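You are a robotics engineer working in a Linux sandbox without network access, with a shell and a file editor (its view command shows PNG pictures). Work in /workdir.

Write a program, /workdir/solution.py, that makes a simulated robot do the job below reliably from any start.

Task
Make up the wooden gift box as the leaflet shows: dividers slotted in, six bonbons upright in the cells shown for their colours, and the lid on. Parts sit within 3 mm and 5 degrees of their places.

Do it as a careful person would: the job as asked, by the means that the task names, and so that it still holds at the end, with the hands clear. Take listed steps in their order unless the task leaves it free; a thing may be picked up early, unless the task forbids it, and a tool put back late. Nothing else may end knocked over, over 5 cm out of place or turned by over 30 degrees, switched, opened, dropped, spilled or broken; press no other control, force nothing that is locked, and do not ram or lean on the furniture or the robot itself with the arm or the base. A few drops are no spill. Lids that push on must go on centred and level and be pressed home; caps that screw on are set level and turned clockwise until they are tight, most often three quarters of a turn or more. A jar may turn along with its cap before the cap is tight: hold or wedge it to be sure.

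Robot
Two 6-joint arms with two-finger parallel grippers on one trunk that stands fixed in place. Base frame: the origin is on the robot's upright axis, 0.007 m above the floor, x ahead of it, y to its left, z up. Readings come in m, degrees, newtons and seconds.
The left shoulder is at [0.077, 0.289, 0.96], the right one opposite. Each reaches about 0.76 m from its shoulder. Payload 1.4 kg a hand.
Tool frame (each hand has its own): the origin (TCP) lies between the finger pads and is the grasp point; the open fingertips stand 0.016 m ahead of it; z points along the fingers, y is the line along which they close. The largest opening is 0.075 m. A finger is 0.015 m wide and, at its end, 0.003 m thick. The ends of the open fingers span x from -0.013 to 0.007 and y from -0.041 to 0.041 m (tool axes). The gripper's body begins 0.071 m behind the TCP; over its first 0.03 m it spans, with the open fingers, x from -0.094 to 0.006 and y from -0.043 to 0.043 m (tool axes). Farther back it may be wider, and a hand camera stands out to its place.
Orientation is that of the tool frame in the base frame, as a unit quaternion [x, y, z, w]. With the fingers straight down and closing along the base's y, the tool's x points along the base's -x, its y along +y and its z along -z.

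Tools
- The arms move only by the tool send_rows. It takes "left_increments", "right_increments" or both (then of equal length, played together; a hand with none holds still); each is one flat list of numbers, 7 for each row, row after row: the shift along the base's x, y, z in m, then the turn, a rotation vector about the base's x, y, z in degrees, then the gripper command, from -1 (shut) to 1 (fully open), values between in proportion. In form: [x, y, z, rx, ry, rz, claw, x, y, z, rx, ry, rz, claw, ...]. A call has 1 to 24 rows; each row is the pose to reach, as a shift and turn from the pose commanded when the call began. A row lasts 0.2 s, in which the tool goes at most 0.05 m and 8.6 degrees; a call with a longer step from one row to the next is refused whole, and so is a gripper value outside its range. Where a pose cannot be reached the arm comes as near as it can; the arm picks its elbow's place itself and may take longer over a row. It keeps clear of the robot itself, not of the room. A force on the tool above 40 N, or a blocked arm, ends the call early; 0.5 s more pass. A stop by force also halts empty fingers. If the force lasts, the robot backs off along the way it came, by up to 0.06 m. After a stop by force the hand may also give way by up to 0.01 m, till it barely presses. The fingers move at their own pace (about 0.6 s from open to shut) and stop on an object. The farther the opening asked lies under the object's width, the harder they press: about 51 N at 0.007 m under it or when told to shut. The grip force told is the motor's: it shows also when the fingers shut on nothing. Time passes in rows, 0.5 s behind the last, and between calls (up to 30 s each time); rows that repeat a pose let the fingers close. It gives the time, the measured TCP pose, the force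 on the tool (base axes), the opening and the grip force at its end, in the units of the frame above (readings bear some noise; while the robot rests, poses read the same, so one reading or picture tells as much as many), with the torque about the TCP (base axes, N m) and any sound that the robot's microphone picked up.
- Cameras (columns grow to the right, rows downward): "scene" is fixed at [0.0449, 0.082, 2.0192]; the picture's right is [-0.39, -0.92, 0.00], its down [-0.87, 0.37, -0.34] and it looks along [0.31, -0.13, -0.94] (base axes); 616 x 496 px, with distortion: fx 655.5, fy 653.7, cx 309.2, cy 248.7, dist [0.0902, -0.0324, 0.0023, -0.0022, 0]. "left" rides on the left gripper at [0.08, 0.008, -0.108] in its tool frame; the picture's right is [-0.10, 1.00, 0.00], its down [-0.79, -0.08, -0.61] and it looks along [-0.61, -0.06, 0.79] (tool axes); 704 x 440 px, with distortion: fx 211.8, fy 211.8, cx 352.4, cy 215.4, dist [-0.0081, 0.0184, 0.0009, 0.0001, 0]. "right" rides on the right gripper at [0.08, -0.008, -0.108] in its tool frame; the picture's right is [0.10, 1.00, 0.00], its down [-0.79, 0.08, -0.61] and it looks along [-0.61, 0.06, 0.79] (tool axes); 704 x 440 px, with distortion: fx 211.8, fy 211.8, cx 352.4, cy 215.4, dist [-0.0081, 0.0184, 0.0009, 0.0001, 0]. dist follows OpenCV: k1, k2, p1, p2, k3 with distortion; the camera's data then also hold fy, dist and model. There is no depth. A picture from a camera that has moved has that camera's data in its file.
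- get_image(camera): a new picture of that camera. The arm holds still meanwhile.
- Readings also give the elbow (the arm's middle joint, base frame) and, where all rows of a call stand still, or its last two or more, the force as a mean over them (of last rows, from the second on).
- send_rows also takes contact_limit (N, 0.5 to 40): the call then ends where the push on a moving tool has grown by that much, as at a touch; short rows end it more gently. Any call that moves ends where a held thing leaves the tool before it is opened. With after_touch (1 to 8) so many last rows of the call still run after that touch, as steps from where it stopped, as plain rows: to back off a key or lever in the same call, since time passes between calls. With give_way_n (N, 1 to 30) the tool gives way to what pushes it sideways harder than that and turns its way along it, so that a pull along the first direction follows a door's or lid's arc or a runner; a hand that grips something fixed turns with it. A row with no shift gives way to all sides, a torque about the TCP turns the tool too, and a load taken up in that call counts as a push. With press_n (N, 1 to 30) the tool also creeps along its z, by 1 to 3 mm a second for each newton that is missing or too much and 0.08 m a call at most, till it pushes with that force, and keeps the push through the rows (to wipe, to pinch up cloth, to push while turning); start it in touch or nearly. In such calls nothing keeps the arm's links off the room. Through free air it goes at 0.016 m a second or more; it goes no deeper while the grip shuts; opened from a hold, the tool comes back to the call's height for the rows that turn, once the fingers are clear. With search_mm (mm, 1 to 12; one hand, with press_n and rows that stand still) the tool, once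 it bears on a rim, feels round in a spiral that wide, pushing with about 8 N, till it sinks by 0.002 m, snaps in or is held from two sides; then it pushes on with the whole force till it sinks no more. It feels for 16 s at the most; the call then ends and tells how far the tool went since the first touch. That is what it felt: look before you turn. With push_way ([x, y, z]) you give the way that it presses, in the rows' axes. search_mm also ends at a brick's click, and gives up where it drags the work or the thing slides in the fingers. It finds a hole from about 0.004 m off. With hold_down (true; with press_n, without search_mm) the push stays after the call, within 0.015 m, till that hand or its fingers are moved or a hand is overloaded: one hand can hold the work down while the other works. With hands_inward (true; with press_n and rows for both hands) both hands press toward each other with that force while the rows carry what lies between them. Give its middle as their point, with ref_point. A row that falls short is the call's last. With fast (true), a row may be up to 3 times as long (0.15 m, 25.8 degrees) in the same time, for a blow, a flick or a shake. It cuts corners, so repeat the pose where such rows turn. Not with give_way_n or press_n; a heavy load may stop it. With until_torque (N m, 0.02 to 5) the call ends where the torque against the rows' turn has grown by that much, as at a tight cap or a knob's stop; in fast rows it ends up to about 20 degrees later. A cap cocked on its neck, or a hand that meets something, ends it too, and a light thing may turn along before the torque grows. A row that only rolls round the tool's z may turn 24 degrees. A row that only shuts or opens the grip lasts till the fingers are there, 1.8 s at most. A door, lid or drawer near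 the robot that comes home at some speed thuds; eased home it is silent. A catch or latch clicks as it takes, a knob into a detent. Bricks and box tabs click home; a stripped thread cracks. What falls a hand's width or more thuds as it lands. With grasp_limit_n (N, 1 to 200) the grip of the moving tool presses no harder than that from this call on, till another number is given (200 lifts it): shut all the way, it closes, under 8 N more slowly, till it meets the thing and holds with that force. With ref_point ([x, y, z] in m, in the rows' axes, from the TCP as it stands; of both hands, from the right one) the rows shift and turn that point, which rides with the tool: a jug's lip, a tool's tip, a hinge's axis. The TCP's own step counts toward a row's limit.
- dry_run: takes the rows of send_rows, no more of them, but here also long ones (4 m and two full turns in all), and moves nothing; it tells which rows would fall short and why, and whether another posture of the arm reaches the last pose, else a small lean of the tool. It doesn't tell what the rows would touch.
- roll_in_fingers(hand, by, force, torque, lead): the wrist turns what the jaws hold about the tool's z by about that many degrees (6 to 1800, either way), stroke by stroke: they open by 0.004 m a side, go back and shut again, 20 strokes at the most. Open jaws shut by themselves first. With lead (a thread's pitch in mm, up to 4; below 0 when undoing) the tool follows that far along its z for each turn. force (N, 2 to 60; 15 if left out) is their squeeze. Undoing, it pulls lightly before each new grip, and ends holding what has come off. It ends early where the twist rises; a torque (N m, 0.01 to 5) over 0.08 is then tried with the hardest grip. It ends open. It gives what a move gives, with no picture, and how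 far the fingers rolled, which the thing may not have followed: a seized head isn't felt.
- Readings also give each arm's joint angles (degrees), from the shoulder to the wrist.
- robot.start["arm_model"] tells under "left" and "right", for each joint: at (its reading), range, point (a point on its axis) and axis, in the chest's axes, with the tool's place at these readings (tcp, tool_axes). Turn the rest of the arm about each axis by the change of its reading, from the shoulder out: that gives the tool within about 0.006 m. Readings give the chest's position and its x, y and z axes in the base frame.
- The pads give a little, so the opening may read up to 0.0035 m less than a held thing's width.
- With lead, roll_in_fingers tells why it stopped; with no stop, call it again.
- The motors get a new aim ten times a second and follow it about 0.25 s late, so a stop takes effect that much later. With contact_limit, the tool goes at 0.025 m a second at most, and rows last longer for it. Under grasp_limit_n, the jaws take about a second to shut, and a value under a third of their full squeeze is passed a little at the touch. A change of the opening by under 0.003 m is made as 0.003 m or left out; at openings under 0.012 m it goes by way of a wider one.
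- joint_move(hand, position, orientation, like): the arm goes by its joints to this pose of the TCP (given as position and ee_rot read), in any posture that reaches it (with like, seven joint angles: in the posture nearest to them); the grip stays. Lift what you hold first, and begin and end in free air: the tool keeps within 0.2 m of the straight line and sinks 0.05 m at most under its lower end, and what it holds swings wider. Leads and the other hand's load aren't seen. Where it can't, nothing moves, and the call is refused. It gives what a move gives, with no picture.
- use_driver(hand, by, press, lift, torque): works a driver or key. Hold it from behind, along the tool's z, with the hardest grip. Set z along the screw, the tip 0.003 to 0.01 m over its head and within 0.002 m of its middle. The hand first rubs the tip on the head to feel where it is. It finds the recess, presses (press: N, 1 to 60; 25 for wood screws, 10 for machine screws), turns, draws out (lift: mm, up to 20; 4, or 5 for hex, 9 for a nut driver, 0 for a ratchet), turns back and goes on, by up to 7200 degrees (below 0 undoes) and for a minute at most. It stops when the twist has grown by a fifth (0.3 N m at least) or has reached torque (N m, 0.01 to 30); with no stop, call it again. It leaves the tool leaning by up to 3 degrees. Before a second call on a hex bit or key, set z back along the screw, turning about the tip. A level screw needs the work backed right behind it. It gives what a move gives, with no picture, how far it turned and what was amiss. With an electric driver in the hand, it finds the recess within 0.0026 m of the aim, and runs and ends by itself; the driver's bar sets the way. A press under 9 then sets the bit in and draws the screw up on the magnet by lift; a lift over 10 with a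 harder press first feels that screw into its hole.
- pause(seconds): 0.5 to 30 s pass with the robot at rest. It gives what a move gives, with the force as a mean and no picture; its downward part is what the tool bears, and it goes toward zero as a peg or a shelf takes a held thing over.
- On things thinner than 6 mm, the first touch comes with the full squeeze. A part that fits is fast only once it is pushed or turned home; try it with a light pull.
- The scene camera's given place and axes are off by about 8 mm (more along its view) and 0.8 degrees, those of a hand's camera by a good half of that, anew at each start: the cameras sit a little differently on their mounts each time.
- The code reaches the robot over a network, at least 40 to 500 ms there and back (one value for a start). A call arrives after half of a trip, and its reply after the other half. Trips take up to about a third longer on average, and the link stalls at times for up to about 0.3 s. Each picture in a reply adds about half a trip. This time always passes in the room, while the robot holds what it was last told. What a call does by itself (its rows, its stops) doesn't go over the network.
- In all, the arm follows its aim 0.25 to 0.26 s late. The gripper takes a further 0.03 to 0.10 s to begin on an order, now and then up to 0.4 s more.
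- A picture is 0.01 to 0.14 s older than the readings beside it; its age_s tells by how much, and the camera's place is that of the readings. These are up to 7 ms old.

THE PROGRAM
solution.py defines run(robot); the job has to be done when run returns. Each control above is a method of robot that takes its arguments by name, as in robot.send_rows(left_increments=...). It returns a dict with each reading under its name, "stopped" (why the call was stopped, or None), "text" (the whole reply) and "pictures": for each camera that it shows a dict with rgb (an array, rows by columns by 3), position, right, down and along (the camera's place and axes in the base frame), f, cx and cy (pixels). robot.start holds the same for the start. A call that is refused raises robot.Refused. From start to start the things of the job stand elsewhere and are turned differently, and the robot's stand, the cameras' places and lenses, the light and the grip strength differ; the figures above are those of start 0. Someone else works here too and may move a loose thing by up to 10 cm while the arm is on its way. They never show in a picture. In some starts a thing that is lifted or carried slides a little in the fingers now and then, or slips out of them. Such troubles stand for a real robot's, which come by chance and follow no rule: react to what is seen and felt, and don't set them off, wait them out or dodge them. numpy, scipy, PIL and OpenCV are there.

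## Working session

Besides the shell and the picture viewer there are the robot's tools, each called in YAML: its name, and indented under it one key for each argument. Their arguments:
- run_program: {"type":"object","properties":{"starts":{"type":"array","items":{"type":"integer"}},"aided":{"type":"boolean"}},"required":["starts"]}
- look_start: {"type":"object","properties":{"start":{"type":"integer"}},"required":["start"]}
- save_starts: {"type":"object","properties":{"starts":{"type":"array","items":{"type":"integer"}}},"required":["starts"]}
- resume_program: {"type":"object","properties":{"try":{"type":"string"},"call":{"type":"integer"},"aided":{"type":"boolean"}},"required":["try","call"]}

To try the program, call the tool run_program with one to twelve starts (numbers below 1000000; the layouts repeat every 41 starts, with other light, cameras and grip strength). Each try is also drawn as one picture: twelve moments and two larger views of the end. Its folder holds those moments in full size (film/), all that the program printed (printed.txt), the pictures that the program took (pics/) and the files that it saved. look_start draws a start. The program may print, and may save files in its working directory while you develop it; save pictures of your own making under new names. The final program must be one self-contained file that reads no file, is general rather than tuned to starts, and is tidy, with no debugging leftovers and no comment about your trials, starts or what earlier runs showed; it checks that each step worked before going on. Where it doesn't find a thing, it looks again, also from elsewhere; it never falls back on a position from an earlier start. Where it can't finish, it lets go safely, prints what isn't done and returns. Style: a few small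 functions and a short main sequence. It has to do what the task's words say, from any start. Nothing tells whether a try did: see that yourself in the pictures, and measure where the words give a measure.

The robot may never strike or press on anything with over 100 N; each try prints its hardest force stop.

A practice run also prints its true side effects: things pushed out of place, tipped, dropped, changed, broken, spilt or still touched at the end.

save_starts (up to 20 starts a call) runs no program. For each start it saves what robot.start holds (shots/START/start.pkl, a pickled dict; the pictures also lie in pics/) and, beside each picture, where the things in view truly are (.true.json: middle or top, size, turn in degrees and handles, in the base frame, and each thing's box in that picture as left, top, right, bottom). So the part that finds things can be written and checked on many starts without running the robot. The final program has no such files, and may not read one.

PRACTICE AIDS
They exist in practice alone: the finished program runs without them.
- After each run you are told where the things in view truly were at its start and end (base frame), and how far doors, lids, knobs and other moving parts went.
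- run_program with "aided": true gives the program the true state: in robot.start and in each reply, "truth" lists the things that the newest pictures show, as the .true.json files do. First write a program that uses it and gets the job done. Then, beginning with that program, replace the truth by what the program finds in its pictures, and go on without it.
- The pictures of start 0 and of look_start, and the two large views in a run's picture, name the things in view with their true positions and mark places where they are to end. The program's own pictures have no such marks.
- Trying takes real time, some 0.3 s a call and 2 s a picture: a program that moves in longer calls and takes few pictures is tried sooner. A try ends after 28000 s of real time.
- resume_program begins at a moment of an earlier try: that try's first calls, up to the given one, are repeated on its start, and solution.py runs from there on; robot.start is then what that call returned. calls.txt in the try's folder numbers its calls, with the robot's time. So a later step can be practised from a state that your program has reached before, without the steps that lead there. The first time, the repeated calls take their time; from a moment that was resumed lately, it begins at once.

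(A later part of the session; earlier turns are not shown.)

```bash
cd /workdir && cat src/e_things.py src/f_bench.py
```

```text
# ------------------------------------------------------------------------------------ things

Hold = namedtuple("Hold", "spot tool width cost")
Plan = namedtuple("Plan", "hand facing hold way")


class Thing:
    """A thing of the job: where it was last seen, how to hold it, and its seat in the box."""

    def __init__(self, name, shape, holds=(), seat=None, insert=None, check=None):
        self.name, self.shape, self.holds, self.seat = name, shape, holds, seat
        self.insert, self.check = insert, check
        self.kind = name.split()[-1]
        self.round = self.kind == "bonbon"
        self.home, self.offset = None, np.eye(4)    # what it stands in, and its pose there
        self.lost, self.done, self.plan = True, False, None

    @property
    def pose(self):
        return self.home.pose @ self.offset if self.home else self.offset

    def place(self, frame, home=None):
        self.home, self.offset, self.lost = home, inv(home.pose) @ frame if home else frame, False


def holds(place, yaw, width, best_tilt, tilts, cost=0):
    return [Hold(pose(place) @ shift(z=4) @ turn(z=yaw), hand_pose(*place, yaw, tilt), width,
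                 cost + ((tilt - best_tilt) / 10) ** 2) for tilt in tilts]


def strain(hand, tools):
    """A cost that grows as these poses, and the way down to them, near the arm's limits."""
    room = np.minimum(slack(hand.side, tools), slack(hand.side, shift(z=45) @ tools))
    return np.where(room > 0, np.maximum(1 - room / 20, 0) ** 2 * 2, np.inf)


def crowding(thing, hold, way):
    """A cost for fingers in a cell that would lean on its wall or open against a short divider."""
    if not thing.round:
        return 0
    return np.inf if lean(hold.tool @ DOWN) > 26 and thing.seat[:2, 3] @ way[:2, 0] < -1 else 5 * abs(way[0, 1])


def plans(hands, thing, seats):
    """All ways to take the thing to these seats, each with its costs."""
    facings = [turn(z=angle) for angle in range(0, 360, 15 if thing.round and not thing.home else 180)]
    in_hand = [(hand, hand.hold) for hand in hands if hand.held is thing]
    for hand, hold in in_hand or product([hand for hand in hands if not hand.held], thing.holds):
        tools = thing.pose @ facings @ hold.tool
        costs = strain(hand, tools) + hold.cost + [abs(heading(tool)) / 200 for tool in tools]
        cost = 0 if in_hand else costs.min()
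        for way in [turn(z=angle) for angle in range(0, 360, 90 if thing.round else 180)]:
            if cost < np.inf:
                tools = seats @ way @ hold.tool
                yield (cost + crowding(thing, hold, way) + strain(hand, tools) - slack(hand.side, tools) / 500,
                       Plan(hand, facings[costs.argmin()], hold, way))


def best_plan(hands, thing, seat):
    cost, plan = min(plans(hands, thing, seat), key=lambda way: way[0], default=(np.inf, None))
    if cost == np.inf:
        raise Impossible(f"no hand can take the {thing.name} to its place")
    return plan


def least_costs(hands, thing, seats):
    return np.min([np.full(len(seats), 100.0)] + [cost for cost, _ in plans(hands, thing, seats)], 0)


# ------------------------------------------------------------------------------ the work place

# Where the left hand looks over the table from (x, y, z, yaw, tilt); the right one mirrors them.
LOOKOUTS = [(320, 300, 930, -30, 5), (400, 200, 890, 25, 15), (440, 60, 890, -15, 20),
            (320, 40, 920, -45, 5), (290, 130, 920, 5, 0)]
PARKED = (300, 420, 930, 0, 5)
RESTING = (20, 20, 3, 0.7, 0.7, 10)


class Bench:
    """The hands, and what is known of the table and the things on it."""

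    def __init__(self, robot, parts):
        self.hands = [Hand(robot, "left", 1), Hand(robot, "right", -1)]
        self.robot, self.parts, self.table = robot, parts, 740.0
        self.top = self.bare = None     # maps of the table's top, and of where nothing stands on it
        self.box = Thing("box", BOX, [hold for y in (-46.9, 46.9)
                                      for hold in holds((0, y, RIM - 12), 0, 7, 20, range(0, 46, 5))])
        self.rack = Thing("rack", None)
        for divider, slot in zip(parts, RACK_SLOTS):
            divider.place(slot, self.rack)
        self.shape_rack()

    def shape_rack(self):
        self.rack.shape = rack_shape([(p.shape, p.offset) for p in self.parts if p.home is self.rack])

    def go(self, hand, target):
        """Take the hand to the target above everything on the table, with the other one aside."""
        for other in self.hands:
            if other is not hand and norm((other.tool - station(other, PARKED))[:3, 3]) > 40:
                other.travel(station(other, PARKED), self.table + 110)
        hand.travel(target, self.table + (90 if hand.held is self.box else 76))

    def find(self, view, thing):
        """Note where the view shows the thing; tells whether it does."""
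        if thing.home:
            if self.find(view, thing.home) and thing.home is self.rack:
                frame, _ = fit(view, thing.shape, thing.pose, (2, 0.3, 0.1, 6, 0.1, 0.3))
                thing.offset = thing.offset @ shift(x=(inv(thing.pose) @ frame)[0, 3])
            return not thing.home.lost
        guesses = [] if thing.lost else [levelled(thing.pose)]
        frame, quality = best_match(view, thing.shape, guesses, RESTING)
        if quality < 0.8:
            guesses += sweep(view, thing.shape, self.table, self.top)
            frame, quality = best_match(view, thing.shape, guesses, RESTING)
        expected = quality > 0 and not thing.lost and norm((frame - thing.pose)[:3, 3]) < 25
        thing.lost = quality < (0.6 if expected else 0.8)
        if not thing.lost:
            turned = heading(inv(frame) @ thing.pose)
            symmetry = 1 if thing.round else 360 if thing is self.rack else 180
            thing.place(frame @ turn(z=symmetry * round(turned / symmetry)))
        return not thing.lost

    def green(self, view):
        """The map of where the view shows the bare table top."""
        return sample(view.colour("table"), view.pixels(np.eye(4), patches(self.table))) > 0.3

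    def unobstructed(self, view, hand):
        """The hand's view, less what it holds and the near side of the table behind the robot's stand."""
        if hand.held:
            frame = hand.tool @ hand.grasp
            view = view.without(frame, hand.held.shape.hulls(view.eye(frame)))
        if view.camera[0, 3] < 200:
            near = patches(self.table)[(self.green(view).sum(1) > 5).argmax(), 0, 0]
            view = view.without(shift(near, view.camera[1, 3], self.table),
                                [grid([-120, 0], range(-150, 151, 50), [0])])
        return view

    def inside(self, view, thing, frame):
        """The view of a thing at this pose in the box, less what stands before it."""
        eye, spot = view.eye(self.box.pose), (inv(self.box.pose) @ frame)[:3, 3]
        walls = [] if thing.shape is LID else list(BOX.blocks[:4])
        hulls = []
        if thing.round:
            walls += [moved(part.seat, part.shape.blocks[0]) for part in self.parts[:3] if part.done]
            hulls += [moved(part.offset, part.shape.points) for part in self.parts if part.round
                      and part.home and norm(eye - part.offset[:3, 3]) < norm(eye - spot) - 10]
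        for wall in walls:
            axis, middle = np.ptp(wall, axis=0).argmin(), wall.mean(0)
            if ((eye - middle) * np.sign(middle - spot))[axis] > -4:
                hulls.append(grid(*wall.T))
        return view.without(self.box.pose, hulls)


def station(hand, values):
    return hand_pose(*np.multiply(values, [1, hand.side, 1, hand.side, 1]))


def calibrate(bench, sightings):
    """Find the joints' errors that make all views agree, with things level and on one table."""
    hands, things, readings, seen = map(np.array, zip(*sightings))
    flat = np.array([not thing.round for thing in things])

    def places(errors):
        frames = readings @ seen
        for hand, own in zip(bench.hands, errors.reshape(2, 6)):
            mine = hands == hand
            frames[mine] = skewing(hand.side, readings, own)[mine] @ frames[mine]
        return frames

    def disagreement(errors):
        frames = places(errors)
        apart = [frames[things == thing, :3, 3] - np.median(frames[things == thing, :3, 3], 0)
                 for thing in dict.fromkeys(things)]
        return np.r_[np.vstack(apart).ravel() / 2.5, np.degrees(frames[flat, :2, 2]).ravel() / 0.7,
                     (frames[flat, 2, 3] - np.median(frames[flat, 2, 3])) / 2,
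                     errors / np.tile([1, 1.5, 1.5, 3, 3, 3], 2)]

    errors = least_squares(disagreement, np.zeros(12), loss="soft_l1").x
    for hand, own in zip(bench.hands, errors.reshape(2, 6)):
        hand.errors = own
    frames = places(errors)
    bench.table = np.median(frames[flat, 2, 3])
    rays = (frames - readings @ [hand.mount for hand in hands])[:, :3, 3]
    frames[~flat, :3, 3] += (rays * (bench.table + DISH - frames[:, 2:3, 3]) / rays[:, 2:])[~flat]
    for thing in dict.fromkeys(things):
        own = frames[things == thing]
        thing.place(levelled(min(own, key=lambda frame: norm(own - frame, axis=(1, 2)).sum())))


def map_table(bench, views):
    """Note where the views show the table's top to be bare, and how far it extends."""
    bench.bare = np.any([bench.green(view) for view in views], 0)
    outlines, _ = cv2.findContours(np.uint8(bench.bare), cv2.RETR_EXTERNAL, cv2.CHAIN_APPROX_SIMPLE)
    bench.top = cv2.fillConvexPoly(np.zeros(bench.bare.shape, np.uint8),
                                   cv2.convexHull(max(outlines, key=cv2.contourArea)), 1)


def survey(bench):
    """Look over the table with both hands: find the things, the bare top and the arms' errors."""
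    shots, sightings = [], []
    for hand in bench.hands:
        for lookout in LOOKOUTS:
            bench.go(hand, station(hand, lookout))
            shots.append((hand, hand.look().picture, hand.reading))
        pictures = [picture for owner, picture, _ in shots if owner is hand]
        hand.mount, hand.cast = find_mount(pictures, hand.mount, hand.opening), table_tone(pictures)
    map_table(bench, [Hand.view(*shot) for shot in shots])
    for hand, picture, reading in shots:
        view = hand.view(picture, reading)
        for thing in [bench.box, bench.rack] + [part for part in bench.parts if not part.home]:
            freedom = (20, 20, 12, 0.1, 0.1, 0.1) if thing.round else (20, 20, 12, 4, 4, 10)
            guesses = sweep(view, thing.shape, bench.table, bench.top)
            frame, quality = best_match(view, thing.shape, guesses, freedom)
            if quality > (0.85 if thing.round else 0.75):
                sightings.append((hand, thing, reading, hand.mount @ inv(view.camera) @ frame))
    if not any(sighting[1] is bench.box for sighting in sightings):
        raise Trouble("the box is nowhere to be seen")
    calibrate(bench, sightings)
    map_table(bench, [Hand.view(*shot) for shot in shots])


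def locate(bench, thing):
    """If the thing is not where it was last seen, look for it from one lookout after another."""
    thing = thing.home or thing
    for hand in sorted(bench.hands, key=lambda hand: norm((hand.tool - thing.pose)[:3, 3])):
        for lookout in LOOKOUTS[::-1]:
            if thing.lost and not hand.held:
                bench.go(hand, station(hand, lookout))
                bench.find(hand.look(), thing)
    if thing.lost:
        raise Impossible(f"the {thing.name} is nowhere to be seen")
```

```bash
cd /workdir && cat src/g_steps.py src/h_main.py
```

```text
# ---------------------------------------------------------------------------------- handling

ROUGHLY = (2.5, 2.5, 3, 3, 3, 3)
CLOSELY = (1.5, 1.3, 1.5, 2, 2, 1.5)
EXACTLY = (0.9, 0.9, 1.8, 2, 1.5, 0.8)


# How far a thing may be found to have shifted and turned in the fingers.
PLAY = {"box": (0.15, 0.2, 1, 0.5, 2, 0.5), "divider": (1.5, 0.2, 0.01, 0.5, 0.01, 0.5),
        "lid": (0.15, 0.2, 1, 0.5, 2, 0.5), "bonbon": (0.15, 0.2, 1, 0.01, 0.01, 0.01)}


def check_grasp(hand, view):
    """See that the thing is still in the fingers, and note if it has slid in them."""
    thing, before = hand.held, hand.tool @ hand.grasp
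    if not hand.is_gripping():
        raise Trouble(f"the {thing.name} is not in the hand")
    with suppress(Trouble):
        frame, quality = fit(view, thing.shape, before, PLAY[thing.kind], pivot=hand.hold.spot)
        points, pixels, _ = view.project(thing.shape, frame)
        if quality > 0.55 and norm(view.pixels(before, points) - pixels, axis=1).max() > 1:
            hand.grasp = inv(hand.tool) @ frame
    if thing.kind == "divider" and abs((inv(before) @ hand.tool @ hand.grasp)[0, 3]) > 1.2:
        raise Trouble(f"the {thing.name} has slid in the fingers")


def observe(bench, hand, goal):
    """Look at the goal, and at what the hand brings to the box."""
    view, before = hand.look(), goal.pose
    if not bench.find(bench.unobstructed(view, hand), goal) or norm(offsets_of(inv(before) @ goal.pose)) > 25:
        raise Trouble(f"the {goal.name} is not where it was")
    if hand.held and goal is bench.box:
        check_grasp(hand, bench.inside(view, hand.held, hand.tool @ hand.grasp))
    return view


def steer(bench, hand, goal, offset, tolerance):
    """Bring what the hand holds, or is about to hold, to this offset from the goal."""
    for lenience in (1, 1, 1.2, 1.4, 1.7, 2, 2):
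        before = goal.pose
        hand.settle(before @ offset @ inv(hand.grasp))
        ray = unit(observe(bench, hand, goal).eye(goal.pose))
        if goal.round and not goal.home:    # only its width tells how far off it is: pool the looks
            goal.place(goal.pose @ pose(ray * dot(ray, (inv(goal.pose) @ before)[:3, 3]) / 2))
        error = offsets_of(inv(goal.pose @ offset) @ hand.tool @ hand.grasp)
        if (abs(error) / tolerance).max() < lenience:
            return
        if error[2] > 5.5:
            break
    raise Trouble(f"the hand does not come into line with the {goal.name}")


def lead(bench, hand, *offsets, step=5, sway=0):
    """Take the held part through these offsets from the box."""
    hand.glide(*[bench.box.pose @ offset @ inv(hand.grasp) for offset in offsets], step=step, sway=sway)


def sink(bench, hand, *offsets, **manner):
    """Lead the held part down through these offsets, and see that nothing has held it up."""
    lead(bench, hand, *offsets, **manner)
    view = observe(bench, hand, bench.box)
    height = (inv(bench.box.pose) @ hand.tool @ hand.grasp)[2, 3]
    if height > max(offsets[-1][2, 3] + 4, hand.held.seat[2, 3] + 2.5):
        raise Trouble(f"the {hand.held.name} is caught")
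    return view


def pick(bench, thing, plan):
    """Take hold of the thing as planned and lift it a little."""
    hand, hold, boxed = plan.hand, plan.hold, thing.home is bench.box
    hand.hold, hand.grasp = hold, inv(hold.tool)
    above = shift(z=36 if boxed else 24) @ plan.facing @ hold.tool
    hand.spread = SNUG if boxed and thing.round else hold.width + (8 if boxed else 16)
    hand.grip(hand.spread)
    bench.go(hand, thing.pose @ above)
    observe(bench, hand, thing)
    hand.glide(thing.pose @ above)
    steer(bench, hand, thing, shift(z=14 * boxed) @ plan.facing, EXACTLY if boxed else CLOSELY)
    if boxed:
        hand.glide(thing.pose @ plan.facing @ hold.tool, step=3)
        observe(bench, hand, thing)
    if thing.round:     # from close by, the fingers meet it softly
        hand.grip(SNUG)
    hand.close_on(thing)
    if not hand.is_gripping():
        hand.grip(hand.spread, GENTLY)
        raise Trouble(f"the fingers have missed the {thing.name}")
    error = offsets_of(inv(hand.tool @ hand.grasp @ hold.spot) @ thing.pose @ plan.facing @ hold.spot)
    hand.grasp = hand.grasp @ hold.spot @ displaced(error * [1, 0, 1, 0, 1, 0]) @ inv(hold.spot)
    hand.held, hand.taken_at = thing, hand.tool
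    thing.place(thing.pose)
    bench.shape_rack()
    hand.glide(shift(z=16) @ hand.tool, step=6)


def release(hand, opening):
    """Open the fingers this wide, and see that they have come off the thing."""
    hand.grip(opening, GENTLY if hand.held.round else 200)
    for extra in (0, 0.4, 0.8, 2):
        hand.grip(opening + extra)
        if not hand.is_gripping():
            break
    hand.held = None


def let_go(hand):
    release(hand, hand.spread)
    hand.glide(shift(z=45) @ hand.tool)


def comes_free(bench, hand):
    """Draw the hand up out of the box, and go down again if the box has come along."""
    low = hand.tool
    hand.glide(shift(z=45) @ low)
    if bench.find(bench.unobstructed(hand.look(), hand), bench.box):
        return True
    hand.glide(low, step=5)
    return False


def slanted(seat, corner, inward, height, rise=0):
    """A pose over the seat in which one corner hangs lower than the next ones, by this rise."""
    sides = np.sign([*corner, 0])
    x, y = (np.degrees(rise / 2 / reach) if reach else 0 for reach in corner)
    return seat @ pose(height * UP - inward * sides) @ turn(-y, x, about=(*corner, 0))


def square_up(bench, hand):
    """Stand the held divider on top of the rack, which straightens it, and see how it is held."""
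    rack, shape, spot = bench.rack, hand.held.shape, hand.hold.spot
    locate(bench, rack)
    stand = max((shift(-26, 0, RACK_TOP) @ turn(z=angle) @ shift(x=-spot[0, 3]) for angle in (90, -90)),
                key=lambda stand: slack(hand.side, rack.pose @ stand @ hand.hold.tool))
    hand.grasp = inv(hand.hold.tool)
    bench.go(hand, rack.pose @ shift(z=25) @ stand @ hand.hold.tool)
    steer(bench, hand, rack, shift(z=20) @ stand, ROUGHLY)
    hand.glide(rack.pose @ stand @ hand.hold.tool, step=4)
    hand.press(16)
    observe(bench, hand, rack)
    frame = levelled(inv(rack.pose) @ hand.tool @ inv(hand.hold.tool))
    frame = rack.pose @ shift(z=RACK_TOP - frame[2, 3]) @ frame
    view, slips = hand.look(), np.arange(-15, 15, 0.5)
    wood = sample(view.colour("slat"), view.pixels(frame, grid(slips + shape.blocks[0, 0, 0], [0], [0])))
    frame = frame @ shift(x=slips[np.cumsum(wood).argmin()])
    hand.grasp = inv(hand.tool) @ fit(view, shape, frame, (2, 0.3, 0.1, 0.5, 0.1, 0.5), (3, 2, 1.5))[0]


def notch_shift(view, frame):
    """How far from its place the long divider's near notch is seen, as a dark line across it."""
    shifts = np.arange(-8, 4.1, 0.25)
    light = sample(view.tones[..., 0], view.pixels(frame, grid(shifts - CELL_X / 2, [0], [SLAT - 1.2])))
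    return shifts[np.argmin(light - blurred(light, 10).ravel())]


def insert_long(bench, hand, seat):
    """Dip one end into its groove and draw it to the groove's back, so that the other end fits."""
    at = partial(slanted, shift(z=RIM - FLOOR) @ seat, (-LONG, 0))
    steer(bench, hand, bench.box, at(1.4, 4, 10), EXACTLY)
    sink(bench, hand, at(1.4, -3.5, 10), at(-3, -4, 10), step=1, sway=1)
    view = sink(bench, hand, at(-2.5, -14, 10), step=0.7, sway=1.2)
    if abs(notch_shift(view, hand.tool @ hand.grasp)) > 2.2:
        raise Trouble("the long divider has turned in the fingers")
    sink(bench, hand, at(0, -17), shift(z=-2.5) @ seat, step=2.5)
    let_go(hand)


def insert_short(bench, hand, seat):
    """Slip the divider between the walls end first, then set its notch over the long one's."""
    at = partial(slanted, shift(z=RIM - FLOOR) @ seat, (-SHORT, 0))
    steer(bench, hand, bench.box, at(5, 5, 12), ROUGHLY)
    sink(bench, hand, at(5, -6, 12), at(-2, -6, 12), at(-4, -8), step=3)
    steer(bench, hand, bench.box, shift(z=SLAT + 4) @ seat, (2, 0.9, 2.5, 2, 2, 1))
    sink(bench, hand, shift(z=10) @ seat, step=1.2, sway=1.2)
    sink(bench, hand, shift(z=-2.5) @ seat, step=3)
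    let_go(hand)


def leaning(seat):
    """A bonbon's seat, leaning off the wall at its side so that the fingers have room to open."""
    wall = np.sign(round(seat[:2, 3] @ seat[:2, 1]))
    return seat @ shift(y=0.4 * wall) @ turn(x=4 * wall)


def insert_bonbon(bench, hand, seat):
    """Lower the bonbon into the middle of its cell."""
    bonbon, seat = hand.held, leaning(seat)
    steer(bench, hand, bench.box, shift(z=22) @ seat, (2.5, 1.3, 3, 3, 3, 3))
    steer(bench, hand, bench.box, shift(z=2.5) @ seat, (0.6, 0.7, 1.6, 3, 3, 3))
    release(hand, SNUG)
    if not comes_free(bench, hand):
        hand.close_on(bonbon)
        hand.held = bonbon
        raise Trouble("the box has come up with the fingers")


def insert_lid(bench, hand, seat):
    """Dip one corner of the lid's plug into the box, draw it into the corner, and press it home."""
    at = partial(slanted, shift(z=PLUG) @ seat, (-64, -43))
    steer(bench, hand, bench.box, at(3.5, 4, 9), CLOSELY)
    lead(bench, hand, at(3.5, -4, 9), at(-2, -4.5, 9), at(-4, -6.5), step=2.5)
    hand.press(20)
    let_go(hand)


# ------------------------------------------------------------------------------------- steps

def free_places(bench, *movable):
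    """Places for the box or its lid once these things are moved, and how tight each one is."""
    spots = patches(bench.table)

    def cells(frames, points):
        return (moved(frames, points) - spots[0, 0])[..., 1::-1] / PATCH

    for thing in movable:
        bench.bare |= (abs(moved(inv(thing.pose), spots)[..., :2]) < (82, 60)).all(-1) & (bench.top > 0)
    free = np.uint8(bench.bare)
    for thing in [bench.box, bench.rack] + bench.parts:
        if (thing.home or thing) not in movable:
            cv2.fillConvexPoly(free, cv2.convexHull(np.int32(cells(thing.pose, thing.shape.points).round())), 0)
    room = PATCH * cv2.distanceTransform(free, cv2.DIST_L2, 5)
    middles = spots[::2, ::2][room[::2, ::2] > 55]
    places = np.concatenate([pose(middles) @ turn(z=angle) for angle in range(0, 360, 15)])
    gaps = sample(room, cells(places, dots(ring(72, 50, 0)))).min(1)
    return places[gaps > 14], np.maximum(35 - gaps[gaps > 14], 0) / 4


def filling_costs(bench, places):
    return sum(least_costs(bench.hands, part, places @ part.seat) * (0.3 if part.round else 1)
               for part in bench.parts if not part.done)


def best_place(bench, *movable):
    """The free place at which the box is filled most easily, and what that costs."""
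    places, costs = free_places(bench, *movable)
    carrying = least_costs(bench.hands, bench.box, places)
    costs += filling_costs(bench, places) + np.where(carrying < 100, 3 + carrying / 10, np.inf)
    costs += norm((places - bench.box.pose)[:, :2, 3], axis=1) / 200
    return min(zip(costs, places), key=lambda choice: choice[0], default=(np.inf, None))


def carry(bench, thing, place):
    """Set the box or the lid down at another place on the table."""
    locate(bench, thing)
    plan = best_plan(bench.hands, thing, place)
    hand = plan.hand
    if not hand.held:
        pick(bench, thing, plan)
        hand.grasp = hand.grasp @ inv(plan.facing)
        hand.hold = plan.hold._replace(spot=plan.facing @ plan.hold.spot, tool=plan.facing @ plan.hold.tool)
    place = place @ best_plan(bench.hands, thing, place).way
    bench.go(hand, shift(z=14) @ place @ inv(hand.grasp))
    check_grasp(hand, hand.look())
    hand.glide(shift(z=-1) @ place @ inv(hand.grasp), step=3)
    thing.place(place)
    let_go(hand)
    observe(bench, hand, thing)


def make_room(bench):
    """Set the box where the hands can fill it; on a crowded table the lid makes way for it."""
    box, lid = bench.box, bench.parts[-1]
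    for thing in [box] + bench.parts:
        locate(bench, thing)
    staying = filling_costs(bench, np.array([box.pose]))[0]
    moving, place = best_place(bench, box)
    swapping, lid_place = best_place(bench, box, lid)
    if swapping + 10 < min(staying, moving):
        places, costs = free_places(bench, lid)
        costs += least_costs(bench.hands, lid, places) + 100 * (norm((places - lid_place)[:, :2, 3], axis=1) < 185)
        if costs.min(initial=100) < 100:
            persist(carry, bench, lid, places[costs.argmin()])
            moving, place = best_place(bench, box)
    if moving < staying:
        persist(carry, bench, box, place)


def look_into(bench, hand, cell):
    """Look at a place in the box from as nearly straight above as this arm or the other allows."""
    tilts, yaws = grid(range(0, 41, 5), range(0, 360, 15)).T
    tools = np.array([cell @ turn(z=yaw) @ turn(y=-tilt) for tilt, yaw in zip(tilts, yaws)])
    tools = tools @ DOWN @ shift(-50, 0, -72)
    off_picture = (inv(tools) @ bench.box.pose)[:, 0, 3]
    costs = {one: strain(one, tools) + tilts / 10 + off_picture / 60 + (one is not hand) for one in bench.hands}
    hand = min(costs, key=lambda one: costs[one].min())
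    bench.go(hand, tools[costs[hand].argmin()])
    return observe(bench, hand, bench.box)


def check_divider(bench, divider, hand, seat):
    """How far a divider is seen to be askew; its top is lighter and redder than what lies beside it."""
    box, angles = bench.box, np.arange(-16, 16.1, 0.5)
    view = look_into(bench, hand, box.pose @ seat)
    points = grid(np.linspace(-0.9, 0.9, 40) * divider.shape.blocks[0, 1, 0], [0, -3.2, 3.2], [SLAT])
    pixels = view.pixels(box.pose @ seat @ [turn(z=angle) for angle in angles], points)
    glow = (sample(view.tones, pixels) @ [0.5, 1, 0]).reshape(len(angles), -1, 3)
    ridge = np.clip(glow @ [1, -0.5, -0.5], -0.3, 0.3).mean(1)
    if ridge.max() < 0.04:
        return None
    divider.place(box.pose @ seat @ turn(z=angles[ridge.argmax()] / 2), box)
    return 0.6 * abs(angles[ridge.argmax()])


def check_bonbon(bench, bonbon, hand, seat):
    """How far from the middle of its cell a bonbon is seen to stand."""
    box, shape = bench.box, bonbon.shape
    view = look_into(bench, hand, box.pose @ seat)
    view = bench.inside(view, bonbon, box.pose @ seat)
    frame, _ = best_match(view, shape, [box.pose @ seat], (3, 3, 3, 0.01, 0.01, 0.01))
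    if frame is None:
        return None
    spot, eye = (inv(box.pose @ seat) @ frame)[:3, 3], view.eye(frame) - 15 * UP
    x, y, _ = spot - eye * spot[2] / eye[2]
    if abs(y) > abs(x):     # if it has to be taken again, then from the sides where there is room
        seat, x, y = seat @ turn(z=90), y, -x
    bonbon.place(box.pose @ leaning(seat) @ shift(x, np.clip(y, -0.7, 0.7)), box)
    return np.hypot(x, y)


def check_lid(bench, lid, hand, seat):
    """How far the lid is seen to stand proud or to slope."""
    seat = bench.box.pose @ seat
    bench.go(hand, shift(z=45) @ seat @ hand.hold.tool)
    frame, _ = best_match(hand.look(), LID, [seat], (3, 3, 3, 2, 2, 2))
    if frame is None:
        return None
    lid.place(frame)
    return max((inv(seat) @ frame)[2, 3], lean(inv(seat) @ frame))


def misfit(bench, part):
    """How far a part that has been put in is seen to be from its seat, in mm or degrees."""
    locate(bench, bench.box)
    error = part.check(bench, part, part.plan.hand, part.seat @ part.plan.way)
    if error is None:
        part.place(bench.box.pose @ part.seat)
        part.lost = True
    return np.inf if part.lost else error


def put_in(bench, part):
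    """Fetch the part, unless a hand holds it already, set it into its seat and check it there."""
    locate(bench, bench.box)
    locate(bench, part)
    if least_costs(bench.hands, part, [bench.box.pose @ part.seat]) >= 100:
        make_room(bench)
    plan = best_plan(bench.hands, part, bench.box.pose @ part.seat)
    hand, seat = plan.hand, part.seat @ plan.way
    if not hand.held:
        pick(bench, part, plan)
    elif part.kind == "divider":
        square_up(bench, hand)
    bench.go(hand, bench.box.pose @ shift(z=RIM + 14 - seat[2, 3]) @ seat @ inv(hand.grasp))
    observe(bench, hand, bench.box)
    part.insert(bench, hand, seat)
    part.plan = plan


def back_off(bench):
    """Lift the hands clear of everything, and note if one has lost what it held."""
    for hand in bench.hands:
        with suppress(Trouble):
            part, spot = hand.held, (inv(bench.box.pose) @ hand.tool @ hand.grasp)[:3, 3]
            if part in bench.parts and (abs(spot) < (72, 50, RIM)).all() and not comes_free(bench, hand):
                release(hand, hand.hold.width + 2.5)
                raise Impossible(f"the {part.name} is stuck in the box")
            if hand.tool[2, 3] < bench.table + 75:
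                hand.glide(shift(z=bench.table + 80 - hand.tool[2, 3]) @ hand.tool, step=6)
        if hand.held:
            hand.close_on(hand.held)
            if not hand.is_gripping():
                hand.held.lost, hand.held = True, None


def persist(step, bench, *arguments):
    """Do the step, backing off and trying again when it goes wrong."""
    for _ in range(8):
        try:
            return step(bench, *arguments)
        except (Trouble, bench.robot.Refused) as trouble:
            print("Trying again:", trouble)
            back_off(bench)
    raise Impossible("a step went wrong too often")


def install(bench, part):
    """Put the part in, and again until it is seen to sit well; tells whether it had to be handled."""
    for tries, allowed in enumerate((2.5, 2.1, 2.3, 2.5, 2.7, 2.9)):
        if tries:
            persist(put_in, bench, part)
        part.done = part.plan is not None and persist(misfit, bench, part) < allowed
        if part.done:
            return tries > 0
    raise Impossible(f"the {part.name} will not sit in its place")


def stand_clear(bench):
    """Set down what a hand may still hold where it came from, and take both hands away."""
    for hand in bench.hands:
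        with suppress(Trouble, bench.robot.Refused):
            if hand.held:
                bench.go(hand, shift(z=10) @ hand.taken_at)
                hand.press(5)
                let_go(hand)
            hand.travel(station(hand, PARKED), bench.table + 110)


# --------------------------------------------------------------------------------------- job

def leaflet():
    """The parts in the order and at the places that the leaflet shows."""
    tilts = range(10, 41, 5)
    parts = [Thing("long divider", divider_shape(LONG),
                   holds((0, 0, 8.5), 0, 3, 18, range(-10, 41, 5)), shift(z=FLOOR), insert_long, check_divider)]
    grips = [hold for tilt in range(0, 41, 5) for hold in holds((11 + tilt / 7, 0, 8.5), 0, 3, 20, [tilt])]
    parts += [Thing("short divider", divider_shape(SHORT), grips, shift(x, 0, FLOOR) @ turn(z=90), insert_short, check_divider)
              for x in (-CELL_X / 2, CELL_X / 2)]
    for y, row in ((CELL_Y, ("green", "brown", "pink")), (-CELL_Y, ("orange", "white", "purple"))):
        parts += [Thing(colour + " bonbon", Dome(colour), holds((0, 0, 10), 0, 28.4, 18, tilts),
                        shift(x, y, FLOOR), insert_bonbon, check_bonbon)
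                  for x, colour in zip((CELL_X, 0, -CELL_X), row)]
    grips = holds((0, 0, 16), 0, 13.2, 20, tilts) + holds((0, 0, 16), 90, 47.2, 20, range(10, 46, 5), cost=1)
    return parts + [Thing("lid", LID, grips, shift(z=RIM - PLUG), insert_lid, check_lid)]


def run(robot):
    bench = Bench(robot, leaflet())
    try:
        persist(survey, bench)
        make_room(bench)
        *contents, lid = bench.parts
        for _ in range(4):      # each round also checks that the last one nudged nothing
            if not any([install(bench, part) for part in contents]):
                break
        install(bench, lid)
    except Impossible as reason:
        print(f"Stopping, as {reason}. Not in place:", ", ".join(p.name for p in bench.parts if not p.done))
    stand_clear(bench)
```

```bash
cd /workdir && cat dev/tail.py dev/mk.sh dev/b dev/s dev/y; cat dev/rp.py; cat dev/ed.py; ls runs | tail -12
```

```text
# ---- development only
import pickle as _pk, traceback as _tb, time as _time
np.set_printoptions(precision=1, suppress=True, linewidth=200)
REPLAY = False; _print = print; _out = []
def print(*a):
    _out.append(' '.join(str(x) for x in a))
    if REPLAY: _print(_out[-1])
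    else: open('out.txt', 'a').write(_out[-1] + '\n')
class _Rec:
    def __init__(s, r): s.r = r; s.start = r.start; s.Refused = r.Refused; s.log = []; s.n = 0; s.truth = {}; s.t = 0
    def _do(s, name, kw):
        o = getattr(s.r, name)(**kw); s.n += 1
        c = dict(o)
        if c.get('pictures'): c['pictures'] = {k: {a: b for a, b in p.items() if a != 'rgb'} for k, p in c['pictures'].items()}
        s.log.append((name, kw, c)); s.t = o.get('t', s.t)
        if name == 'get_image': s.truth = o.get('truth', [])
        else:
            s.last = o; t = o['text']
            if o['stopped'] or 'reach' in t or 'sound' in t or 'heard' in t or 'thud' in t or 'click' in t: print('   #%d TEXT' % s.n, [l for l in t.split('\n') if not l.startswith(('left_', 'right_', 'chest', 't:'))])
        return o
    def send_rows(s, **kw): return s._do('send_rows', kw)
    def get_image(s, **kw): return s._do('get_image', kw)
    def pause(s, **kw): return s._do('pause', kw)
_run = run
def run(robot):
    global REC
    REC = _Rec(robot); t0 = _time.process_time()
    try: _run(REC)
    except Exception: print(_tb.format_exc())
    print('END calls', REC.n, 'pics', sum(l[0] == 'get_image' for l in REC.log), 't', REC.t, 'cpu %.0f' % (_time.process_time() - t0))
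    _print('\n'.join(l[-160:] for l in _out if l[:1] != ' ')[-120:])
    if not REPLAY: _pk.dump((robot.start, REC.log), open('log.pkl', 'wb'))
def _tp(t): return pose(np.array(t['centre']) * 1e3) @ turn(z=t['yaw'])
def _true(name, near):
    c = [t for t in REC.truth if name in t['name'] and (name != 'box' or t['name'] == 'wooden gift box')]
    return min(c, key=lambda t: norm(_tp(t)[:3, 3] - near[:3, 3])) if c else None
def _wrap(name, before=None, after=None):
    if name not in globals(): return
    f = globals()[name]
    def g(*a, **k):
        if before: before(*a, **k)
        r = f(*a, **k)
        if after: after(r, *a, **k)
        return r
    globals()[name] = g
_Q = {}
def _inbox(bench, thing, frame, seat=None):
    b, p = _true('box', bench.box.pose), _true(thing.name, frame)
    if not (b and p): return ''
    B = _tp(b) @ shift(z=-20); B = B @ turn(z=180 * round(heading(inv(B) @ bench.box.pose) / 180))
    h = 12.5 if thing.round else 14 if thing.name == 'lid' else 9
    return 'T%s %s' % (moved(inv(B @ (_Q['seat'] if seat is None else seat)), [_tp(p)[:3, 3]])[0] - [0, 0, h], p['tilt'])
def _obs(r, bench, hand, goal, *a, **k):
    f = hand.tool @ hand.grasp
    q = lambda t: '%.2f' % max([x[1] for x in _Q.get(id(t.shape), [(0, 0)])])
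    F = np.array(REC.last[hand.name + '_wrist_force']).round().astype(int)
    if hand.held and goal is bench.box:
        print('  #%d' % REC.n, offsets_of(inv(goal.pose @ _Q['seat']) @ f), _inbox(bench, hand.held, f), 'q', q(goal), q(hand.held), 'slid', offsets_of(inv(hand.hold.spot) @ hand.hold.tool @ hand.grasp @ hand.hold.spot)[[0, 2, 4]], 'F%d' % F[2], 'w%.1f' % hand.opening)
    else: print('  #%d' % REC.n, goal.name, offsets_of(inv(goal.pose @ _Q['facing']) @ f), 'q', q(goal), 'F', F, 'z %.1f' % (goal.pose[2, 3] - bench.table))
def _pick(bench, thing, plan):
    _Q.update(facing=plan.facing, hold=plan.hold.tool, seat=plan.way if thing.seat is None else thing.seat @ plan.way)
    print(' PICK #%d' % REC.n, thing.name, plan.hand.name, 'at', thing.pose[:3, 3], 'tilt %.0f yaw %.0f' % (180 - lean(plan.hold.tool), heading(thing.pose @ plan.facing @ plan.hold.tool)), 'to yaw %.0f' % heading(bench.box.pose @ _Q['seat'] @ plan.hold.tool))
def _fit(r, view, shape, *a, **k):
    if _Q.get('view') is not view.picture:
        for key in [key for key in _Q if isinstance(key, int)]: del _Q[key]
    _Q['view'] = view.picture; _Q.setdefault(id(shape), []).append(r)
    if REPLAY and (not KEEP or view.picture['n'] in KEEP): FITS.setdefault(view.picture['n'], [view]).append((shape, *r))
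FITS = {}; KEEP = set()
_wrap('observe', after=_obs); _wrap('pick', before=_pick); _wrap('fit', after=_fit)
_wrap('carry', before=lambda b, t, p: print(' CARRY', t.name, offsets_of(t.pose)[[0, 1, 5]].astype(int), offsets_of(p)[[0, 1, 5]].astype(int)))
_wrap('survey', after=lambda r, b, *a: print(' SURVEY #%d table %.1f' % (REC.n, b.table), [h.errors for h in b.hands], 'missing', [p.name for p in b.parts if p.lost]))
def _bp(plan, hands, thing, seat): _Q.update(seat=plan.way if thing.seat is None else thing.seat @ plan.way)
_wrap('best_plan', after=_bp); _wrap('back_off', before=lambda *a: print(' BACK #%d' % REC.n))
def _seat(r, b, p):
    S = p.seat @ p.plan.way; f, q = max(_Q.get(id(p.shape), [(p.pose, 0)]), key=lambda x: x[1])
    print(' SEAT #%d' % REC.n, p.name, '%.1f' % r, offsets_of(inv(b.box.pose @ S) @ f)[:2 if p.round else 6], _inbox(b, p, p.pose, S), '%.2f' % q)
_wrap('misfit', after=_seat)
_wrap('square_up', after=lambda r, b, h: print(' SQUARED #%d' % REC.n, offsets_of(h.hold.tool @ h.grasp)))
cd /workdir; cat src/*.py $1 dev/tail.py > solution.py; python3 -c "import solution"
#!/usr/bin/env python3
"""brief report of a batch"""
import sys,glob,re
for d in sorted(glob.glob(f'/workdir/runs/{sys.argv[1]}*')):
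    o=[]
    for l in open(d+'/out.txt'):
        l=l.strip();m=re.match(r'SEAT #(\d+) (\w+).*? (inf|[-\d.]+) \[.*?\] (?:T\[(.*?)\] (\d+))? ?([\d.]+)',l)
        if m:
            t=[float(x) for x in m[4].split()] if m[4] else None
            o.append('%s%s %s'%(m[2][:2],m[1],m[3])+('/%.1f'%(t[0]**2+t[1]**2)**.5+(' TILT'+m[5] if int(m[5])>2 else '') if t else ''))
        elif l.startswith('Trying'): o.append('!'+re.sub('the | bonbon| divider','',l[14:])[:42])
        elif l.startswith('BACK'): o[-1]+=l[5:]
        elif l.startswith(('Stopping','CARRY')) or 'Error' in l: o.append(re.sub(' +',' ',l)[:60])
        elif 'TEXT' in l and ('heard' in l or 'reach' in l): o.append(l.split()[0]+('reach' if 'reach' in l else re.search('heard[^\']*',l)[0]))
    print(d[14:],'; '.join(o))
#!/bin/sh
/workdir/dev/o $1 | awk -v a=$2 -v b=$3 '{ if (match($0,/#[0-9]+/)) n=substr($0,RSTART+1,RLENGTH-1)+0; if (n>=a && n<=b) print }' | grep -v TEXT | cut -c1-125
#!/usr/bin/env python3
"""true state in the box through a run (aided): changes and the last one"""
import sys,glob,pickle,numpy as np
CELL=dict(green=(1,1),brown=(0,1),pink=(-1,1),orange=(1,-1),white=(0,-1),purple=(-1,-1))
for d in sorted(glob.glob(f'/workdir/runs/{sys.argv[1]}*')):
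    s,log=pickle.load(open(d+'/log.pkl','rb'));last={};o=[]
    for n,(name,kw,r) in enumerate(log,1):
        T=r.get('truth') if name=='get_image' else None
        b=[t for t in T or [] if t['name']=='wooden gift box']
        if not b: continue
        b=b[0];a=np.radians(b['yaw']);M=np.array([[np.cos(a),np.sin(a),0],[-np.sin(a),np.cos(a),0],[0,0,1]])
        for t in T:
            p=M@(np.array(t['centre'])-b['centre'])*1e3;k=t['name'].split()[0]
            if abs(p[0])>70 or abs(p[1])>50 or p[2]>(-5.5 if k=='short' else -1.5): continue
            if k=='short': k+='+-'[int(p[0]<0)];v=(t['yaw']-b['yaw'])%180-90
            elif k in CELL and not t['tilt']: v=np.hypot(abs(p[0])-44.4*abs(CELL[k][0]),abs(p[1])-22.45)
            else: continue
            if k in last and abs(v)-abs(last[k])>(1.5 if 'short' in k else 1.2): o.append('#%d %s %.1f>%.1f'%(n,k,last[k],v))
            last[k]=v
    print(d[14:],' '.join('%.1f'%v for v in last.values()),'|',*o)
"""replay: python3 dev/rp.py RUN [own] [n n n ...] -> sheet of the fits in those calls"""
import sys,glob,pickle,json,os,cv2,numpy as np
def load(run,own=True,quiet=True):
    d=glob.glob(f'/workdir/runs/*{run}')[0];G={}
    src=open(d+'/solution.py').read() if own else ''.join(open(f).read() for f in sorted(glob.glob('/workdir/src/*.py'))+['/workdir/dev/tail.py'])
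    exec(compile(src,'sol','exec'),G);G['REPLAY']=True
    if quiet: G['_print']=lambda *a:0
    start,log=pickle.load(open(d+'/log.pkl','rb'));files=[f for f in sorted(glob.glob(d+'/pics/*.png'),key=lambda f:int(os.path.basename(f).split('_')[0])) if '/000_' not in f]
    idx={i+1:f for i,f in zip([i for i,l in enumerate(log) if l[0]=='get_image'],files)}
    class R:
        Refused=RuntimeError;n=0;stop=1e9
        def do(s,name,kw):
            if s.n>=min(len(log),s.stop) or log[s.n][0]!=name: raise SystemExit
            o=dict(log[s.n][2]);s.n+=1
            if name=='get_image': o['pictures']={k:{**p,'n':s.n,'rgb':cv2.imread(idx[s.n])[...,::-1].copy()} for k,p in o['pictures'].items()}
            return o
        def send_rows(s,**kw): return s.do('send_rows',kw)
        def get_image(s,**kw): return s.do('get_image',kw)
        def pause(s,**kw): return s.do('pause',kw)
    r=R();r.start=start;r.log=log;r.idx=idx;return G,r
class Keep(dict):
    def setdefault(s,k,v): return dict.setdefault(s,k,v) if k in s.keep else v
def play(G,r,stop=1e9,keep=None):
    if keep is not None: G['FITS']=Keep();G['FITS'].keep={min([m for m in r.idx if m>=n] or [max(r.idx)]) for n in keep}
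    r.stop=stop
    try: G['run'](r)
    except SystemExit: pass
def show(G,r,ns,k=2,box=(182,20,522,270),cols=2):
    ims=[]
    for n in ns:
        n=min([m for m in r.idx if m>=n] or [max(r.idx)])
        im=cv2.resize(cv2.imread(r.idx[n]),None,fx=k,fy=k,interpolation=cv2.INTER_CUBIC);txt=str(n)
        if n in G['FITS'] and not os.environ.get('RAW'):
            v,*F=G['FITS'][n];best={}
            for s,T,q in F:
                if q>best.get(id(s),(0,0,-1))[2]: best[id(s)]=(s,T,q)
            for (s,T,q),col in zip(best.values(),[(0,255,0),(255,0,255),(255,255,0),(0,255,255)]*9):
                txt+=' %.2f'%q
                try:
                    for u in v.project(s,T)[1]: cv2.circle(im,tuple(int(round(a)) for a in (u+.5)*k-.5),int(k>=3),col,-1)
                except Exception: pass
        im=im[int(box[1]*k):int(box[3]*k),int(box[0]*k):int(box[2]*k)].copy();cv2.putText(im,txt,(3,16),0,.55,(0,255,255),2);ims.append(im)
    while len(ims)%cols: ims.append(ims[0]*0)
    cv2.imwrite('/workdir/tmp/a.png',np.vstack([np.hstack(ims[i:i+cols]) for i in range(0,len(ims),cols)]))
if __name__=='__main__':
    G,r=load(sys.argv[1],not os.environ.get('NEW'),not os.environ.get('NEW'));ns=[int(a) for a in sys.argv[2:]]
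    if not os.environ.get('RAW'): play(G,r,max(ns)+4 if ns else 1e9,ns)
    if ns: show(G,r,ns,*eval(os.environ.get('V','()')))
def sub(f,*pairs):
    p='/workdir/'+(f if '/' in f else 'src/'+[x for x in __import__('os').listdir('/workdir/src') if x.startswith(f+'_')][0]);s=open(p).read()
    for a,b in zip(pairs[::2],pairs[1::2]):
        if isinstance(a,tuple):
            i=s.index(a[0]);j=s.index(a[1],i+1) if a[1] else len(s);s=s[:i]+b+s[j:]
        else:
            assert a in s,a
            s=s.replace(a,b)
    open(p,'w').write(s)
030_start104
030_start62
030_start77
031_start44
031_start62
031_start77
032_start104
032_start125
032_start132
032_start135
032_start54
032_start77
```

```bash
cd /workdir && dev/b 032 && dev/s 032_start54 60 135 && V='(2,(130,20,570,340),2)' python3 dev/rp.py 032_start54 82 99 130 128
```

```text
032_start104 lo51 0.0/1.0; sh80 0.3/1.4; sh108 0.0/0.4; gr137 0.9/1.0; br163 1.7/1.7; pi188 1.2/1.8; or219 2.3/2.2; or250 0.6/0.7; wh274 1.3/1.7; pu305 1.3/2.0; lo309 0.3/1.4; sh313 0.0/1.3; sh318 0.3/1.0; gr322 0.9/1.3; br324 1.6/0.8; pi327 1.1/1.8; or332 0.6/0.7; wh337 1.3/1.6; pu339 1.6/2.0; li366 0.8/1.0
032_start125 lo51 0.0/0.0; sh76 0.3/1.3; sh104 0.0/0.3; gr136 1.5/0.6; !brown is not where it was#142; br170 3.2/3.4; br197 7.5/7.0; br224 6.4/5.2; br251 1.0/1.2; pi284 0.5/1.1; or310 0.6/0.4; wh343 1.1/1.7; pu369 0.6/1.0; lo371 0.0/1.0; sh373 0.0/1.2; sh376 2.1/1.3; gr378 1.4/0.6; br380 1.0/1.1; pi384 0.5/0.8; or389 0.6/0.7; wh391 1.1/1.7; pu395 0.7/1.0; li417 0.4/0.0
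032_start132 lo49 0.0/1.0; sh77 0.0/1.1; sh106 0.0/0.3; gr133 1.6/1.6; br156 8.7/8.1; br181 0.7/1.9; pi210 0.2/1.3; or237 0.2/0.1; wh270 1.5/1.5; pu297 1.0/0.4; lo300 0.3/0.0; sh303 0.6/0.1; sh306 3.6/0.1; sh335 0.3/1.0; gr337 4.8/4.7; gr366 1.0/0.9; br368 1.1/1.5; pi371 0.3/0.9; or373 3.0/3.0; or402 0.5/0.1; wh404 0.7/1.2; pu406 1.2/1.4; lo408 0.3/1.0; sh410 0.6/0.1; sh413 0.6/0.9; gr415 1.1/0.4; br417 1.0/0.9; pi420 0.4/0.1; or422 0.5/0.1; wh424 0.7/1.2; pu426 1.2/1.4; li451 1.1/1.0
032_start135 lo49 0.0/0.0; sh78 0.3/0.3; sh105 0.3/0.3; gr134 1.3/1.7; br166 2.3/1.5; br195 1.9/2.8; pi220 0.2/0.8; or250 0.7/0.2; wh287 0.2/0.9; pu311 1.3/0.6; lo316 0.0/1.0; sh320 0.6/0.3; sh324 0.0/0.7; gr329 1.3/1.7; br331 1.9/2.8; pi335 0.2/0.2; or340 0.7/0.2; wh345 0.2/0.9; pu347 1.3/0.6; li373 0.9/0.0
032_start54 CARRY box [ 568 -126 17] [440 -40 29]; lo67 0.0/0.0; !box is not where it was#82; !box is not where it was#99; sh130 inf/0.6; !hand does not come into line with short#140; !short is caught#169; !short is caught#192; !short is caught#213; !short is caught#234; !short is caught#255; !short is caught#277; !box is not where it was#295; Stopping, as a step went wrong too often. Not in place: shor
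032_start77 lo51 0.0/0.0; !box is not where it was#69; sh98 0.3/0.7; sh124 0.3/1.2; gr153 1.1/0.8; !box has come up with fingers#184; br202 0.5/0.4; pi225 1.6/1.9; or259 1.2/1.3; wh293 0.5/1.4; pu325 2.3/2.6; pu364 0.8/0.6; lo369 0.3/1.0; sh373 0.3/1.1; sh376 0.0/1.2; gr381 2.3/3.5; br383 3.3/3.8; br418 0.7/0.8; pi421 inf/4.9; Stopping, as the pink bonbon is nowhere to be seen. Not in p
 #60 [-0.1 0.3 -0.2 -0.0 -0.1 -0.0] T[-0.0 0.0 0.] 0 q 0.99 0.71 slid [-0.6 0.6 -0.1] F1 w2.0
 #67 box [-43.9 4.8 48.5 29.9 1.4 -177.0] q 0.99 F [2 -2 0] z 2.6
 SEAT #67 long divider 0.0 [-0.0 -0.0 -0.0 -0.0 -0.0 -0.] T[-0.0 0.0 0.] 0 0.00
 PICK #67 short divider left at [495.3 134.4 760.5] tilt 20 yaw -2 to yaw -60
 #71 short divider [-0.7 -1.7 26.3 -0.2 -0.1 -0.6] q 0.90 F [-1 1 1] z 12.4
 #74 short divider [0.8 0.1 1.3 0.0 0.3 -0.1] q 0.85 F [0 0 1] z 12.2
 #78 [0.7 -0.3 50.0 0.3 -0.4 0.6] T[-0.4 0.2 51.0] 0 q 0.97 0.89 slid [-0.6 -1.1 -0.3] F0 w2.0
 #80 [4.3 -2.0 45.2 -0.3 -7.8 -0.3] T[2.2 -1.3 46.0] 8 q 0.98 0.89 slid [-0.6 -1.1 -0.3] F1 w2.0
Trying again: the box is not where it was
 BACK #82
 #88 rack [-25.5 -13.7 37.8 -0.2 -0.2 89.7] q 0.98 F [-3 0 0] z 0.4
 #92 rack [-25.3 -13.1 18.8 -0.1 -0.7 89.6] q 0.95 F [-4 1 8] z -1.0
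 SQUARED #93 [-0.9 -0.0 -1.0 0.3 0.3 -0.0]
 #95 [-0.7 3.1 48.4 0.4 -0.2 0.8] T[-0.7 3.0 49.0] 0 q 0.99 0.88 slid [-0.9 -1.0 0.3] F0 w2.0
 #97 [3.6 -1.9 45.0 -0.0 -7.8 -0.3] T[2.1 -2.1 45.0] 8 q 0.98 0.86 slid [-0.9 -1.0 0.3] F1 w2.0
Trying again: the box is not where it was
 BACK #99
 #105 rack [-26.0 -14.9 35.9 -0.5 0.7 90.0] q 0.98 F [-1 0 2] z 0.2
 #109 rack [-25.7 -11.8 19.0 -0.1 0.1 90.1] q 0.98 F [1 0 5] z -0.3
 SQUARED #110 [-0.8 -0.1 -1.2 0.1 -0.1 -0.1]
 #112 [0.5 2.5 49.0 0.2 -0.2 0.6] T[0.5 2.5 50.0] 0 q 0.98 0.89 slid [-0.8 -1.1 -0.1] F0 w2.0
 #114 [2.0 -1.3 45.3 -0.2 -7.5 -0.2] T[0.8 -1.1 46.0] 8 q 0.97 0.93 slid [-0.8 -1.1 -0.1] F0 w2.0
 #116 [4.0 -0.7 46.0 -0.2 -7.6 -0.3] T[2.6 0.2 46.0] 8 q 0.97 0.89 slid [-0.8 -1.1 -0.1] F1 w2.0
 #118 [0.4 2.4 28.4 0.1 -0.7 0.6] T[-0.4 3.0 29.0] 1 q 0.97 0.77 slid [-0.8 -1.1 -0.1] F0 w2.0
 #120 [-0.1 0.0 23.6 0.1 -0.1 0.1] T[-0.5 0.7 24.0] 0 q 0.97 0.92 slid [-0.8 -1.1 -0.1] F0 w2.0
 #122 [0.4 -0.9 8.8 0.1 0.3 0.0] T[-0.1 -0.6 9.0] 0 q 0.97 0.93 slid [-0.8 -1.1 -0.1] F0 w2.0
 #124 [0.7 -0.6 -0.5 0.1 0.3 0.0] T[-0.1 -0.6 0.0] 0 q 0.96 0.77 slid [-0.8 -1.1 -0.1] F2 w2.0
 #130 box [5.6 15.8 50.8 -6.4 18.8 29.1] q 0.81 F [4 -2 0] z 2.4
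 SEAT #130 short divider inf [0.0 0.0 0.0 -0.0 -0.0 -180.] T[-0.1 -0.6 0.0] 0 0.00
 PICK #134 short divider left at [510.4 83.4 736.0] tilt 20 yaw -2 to yaw -62
```

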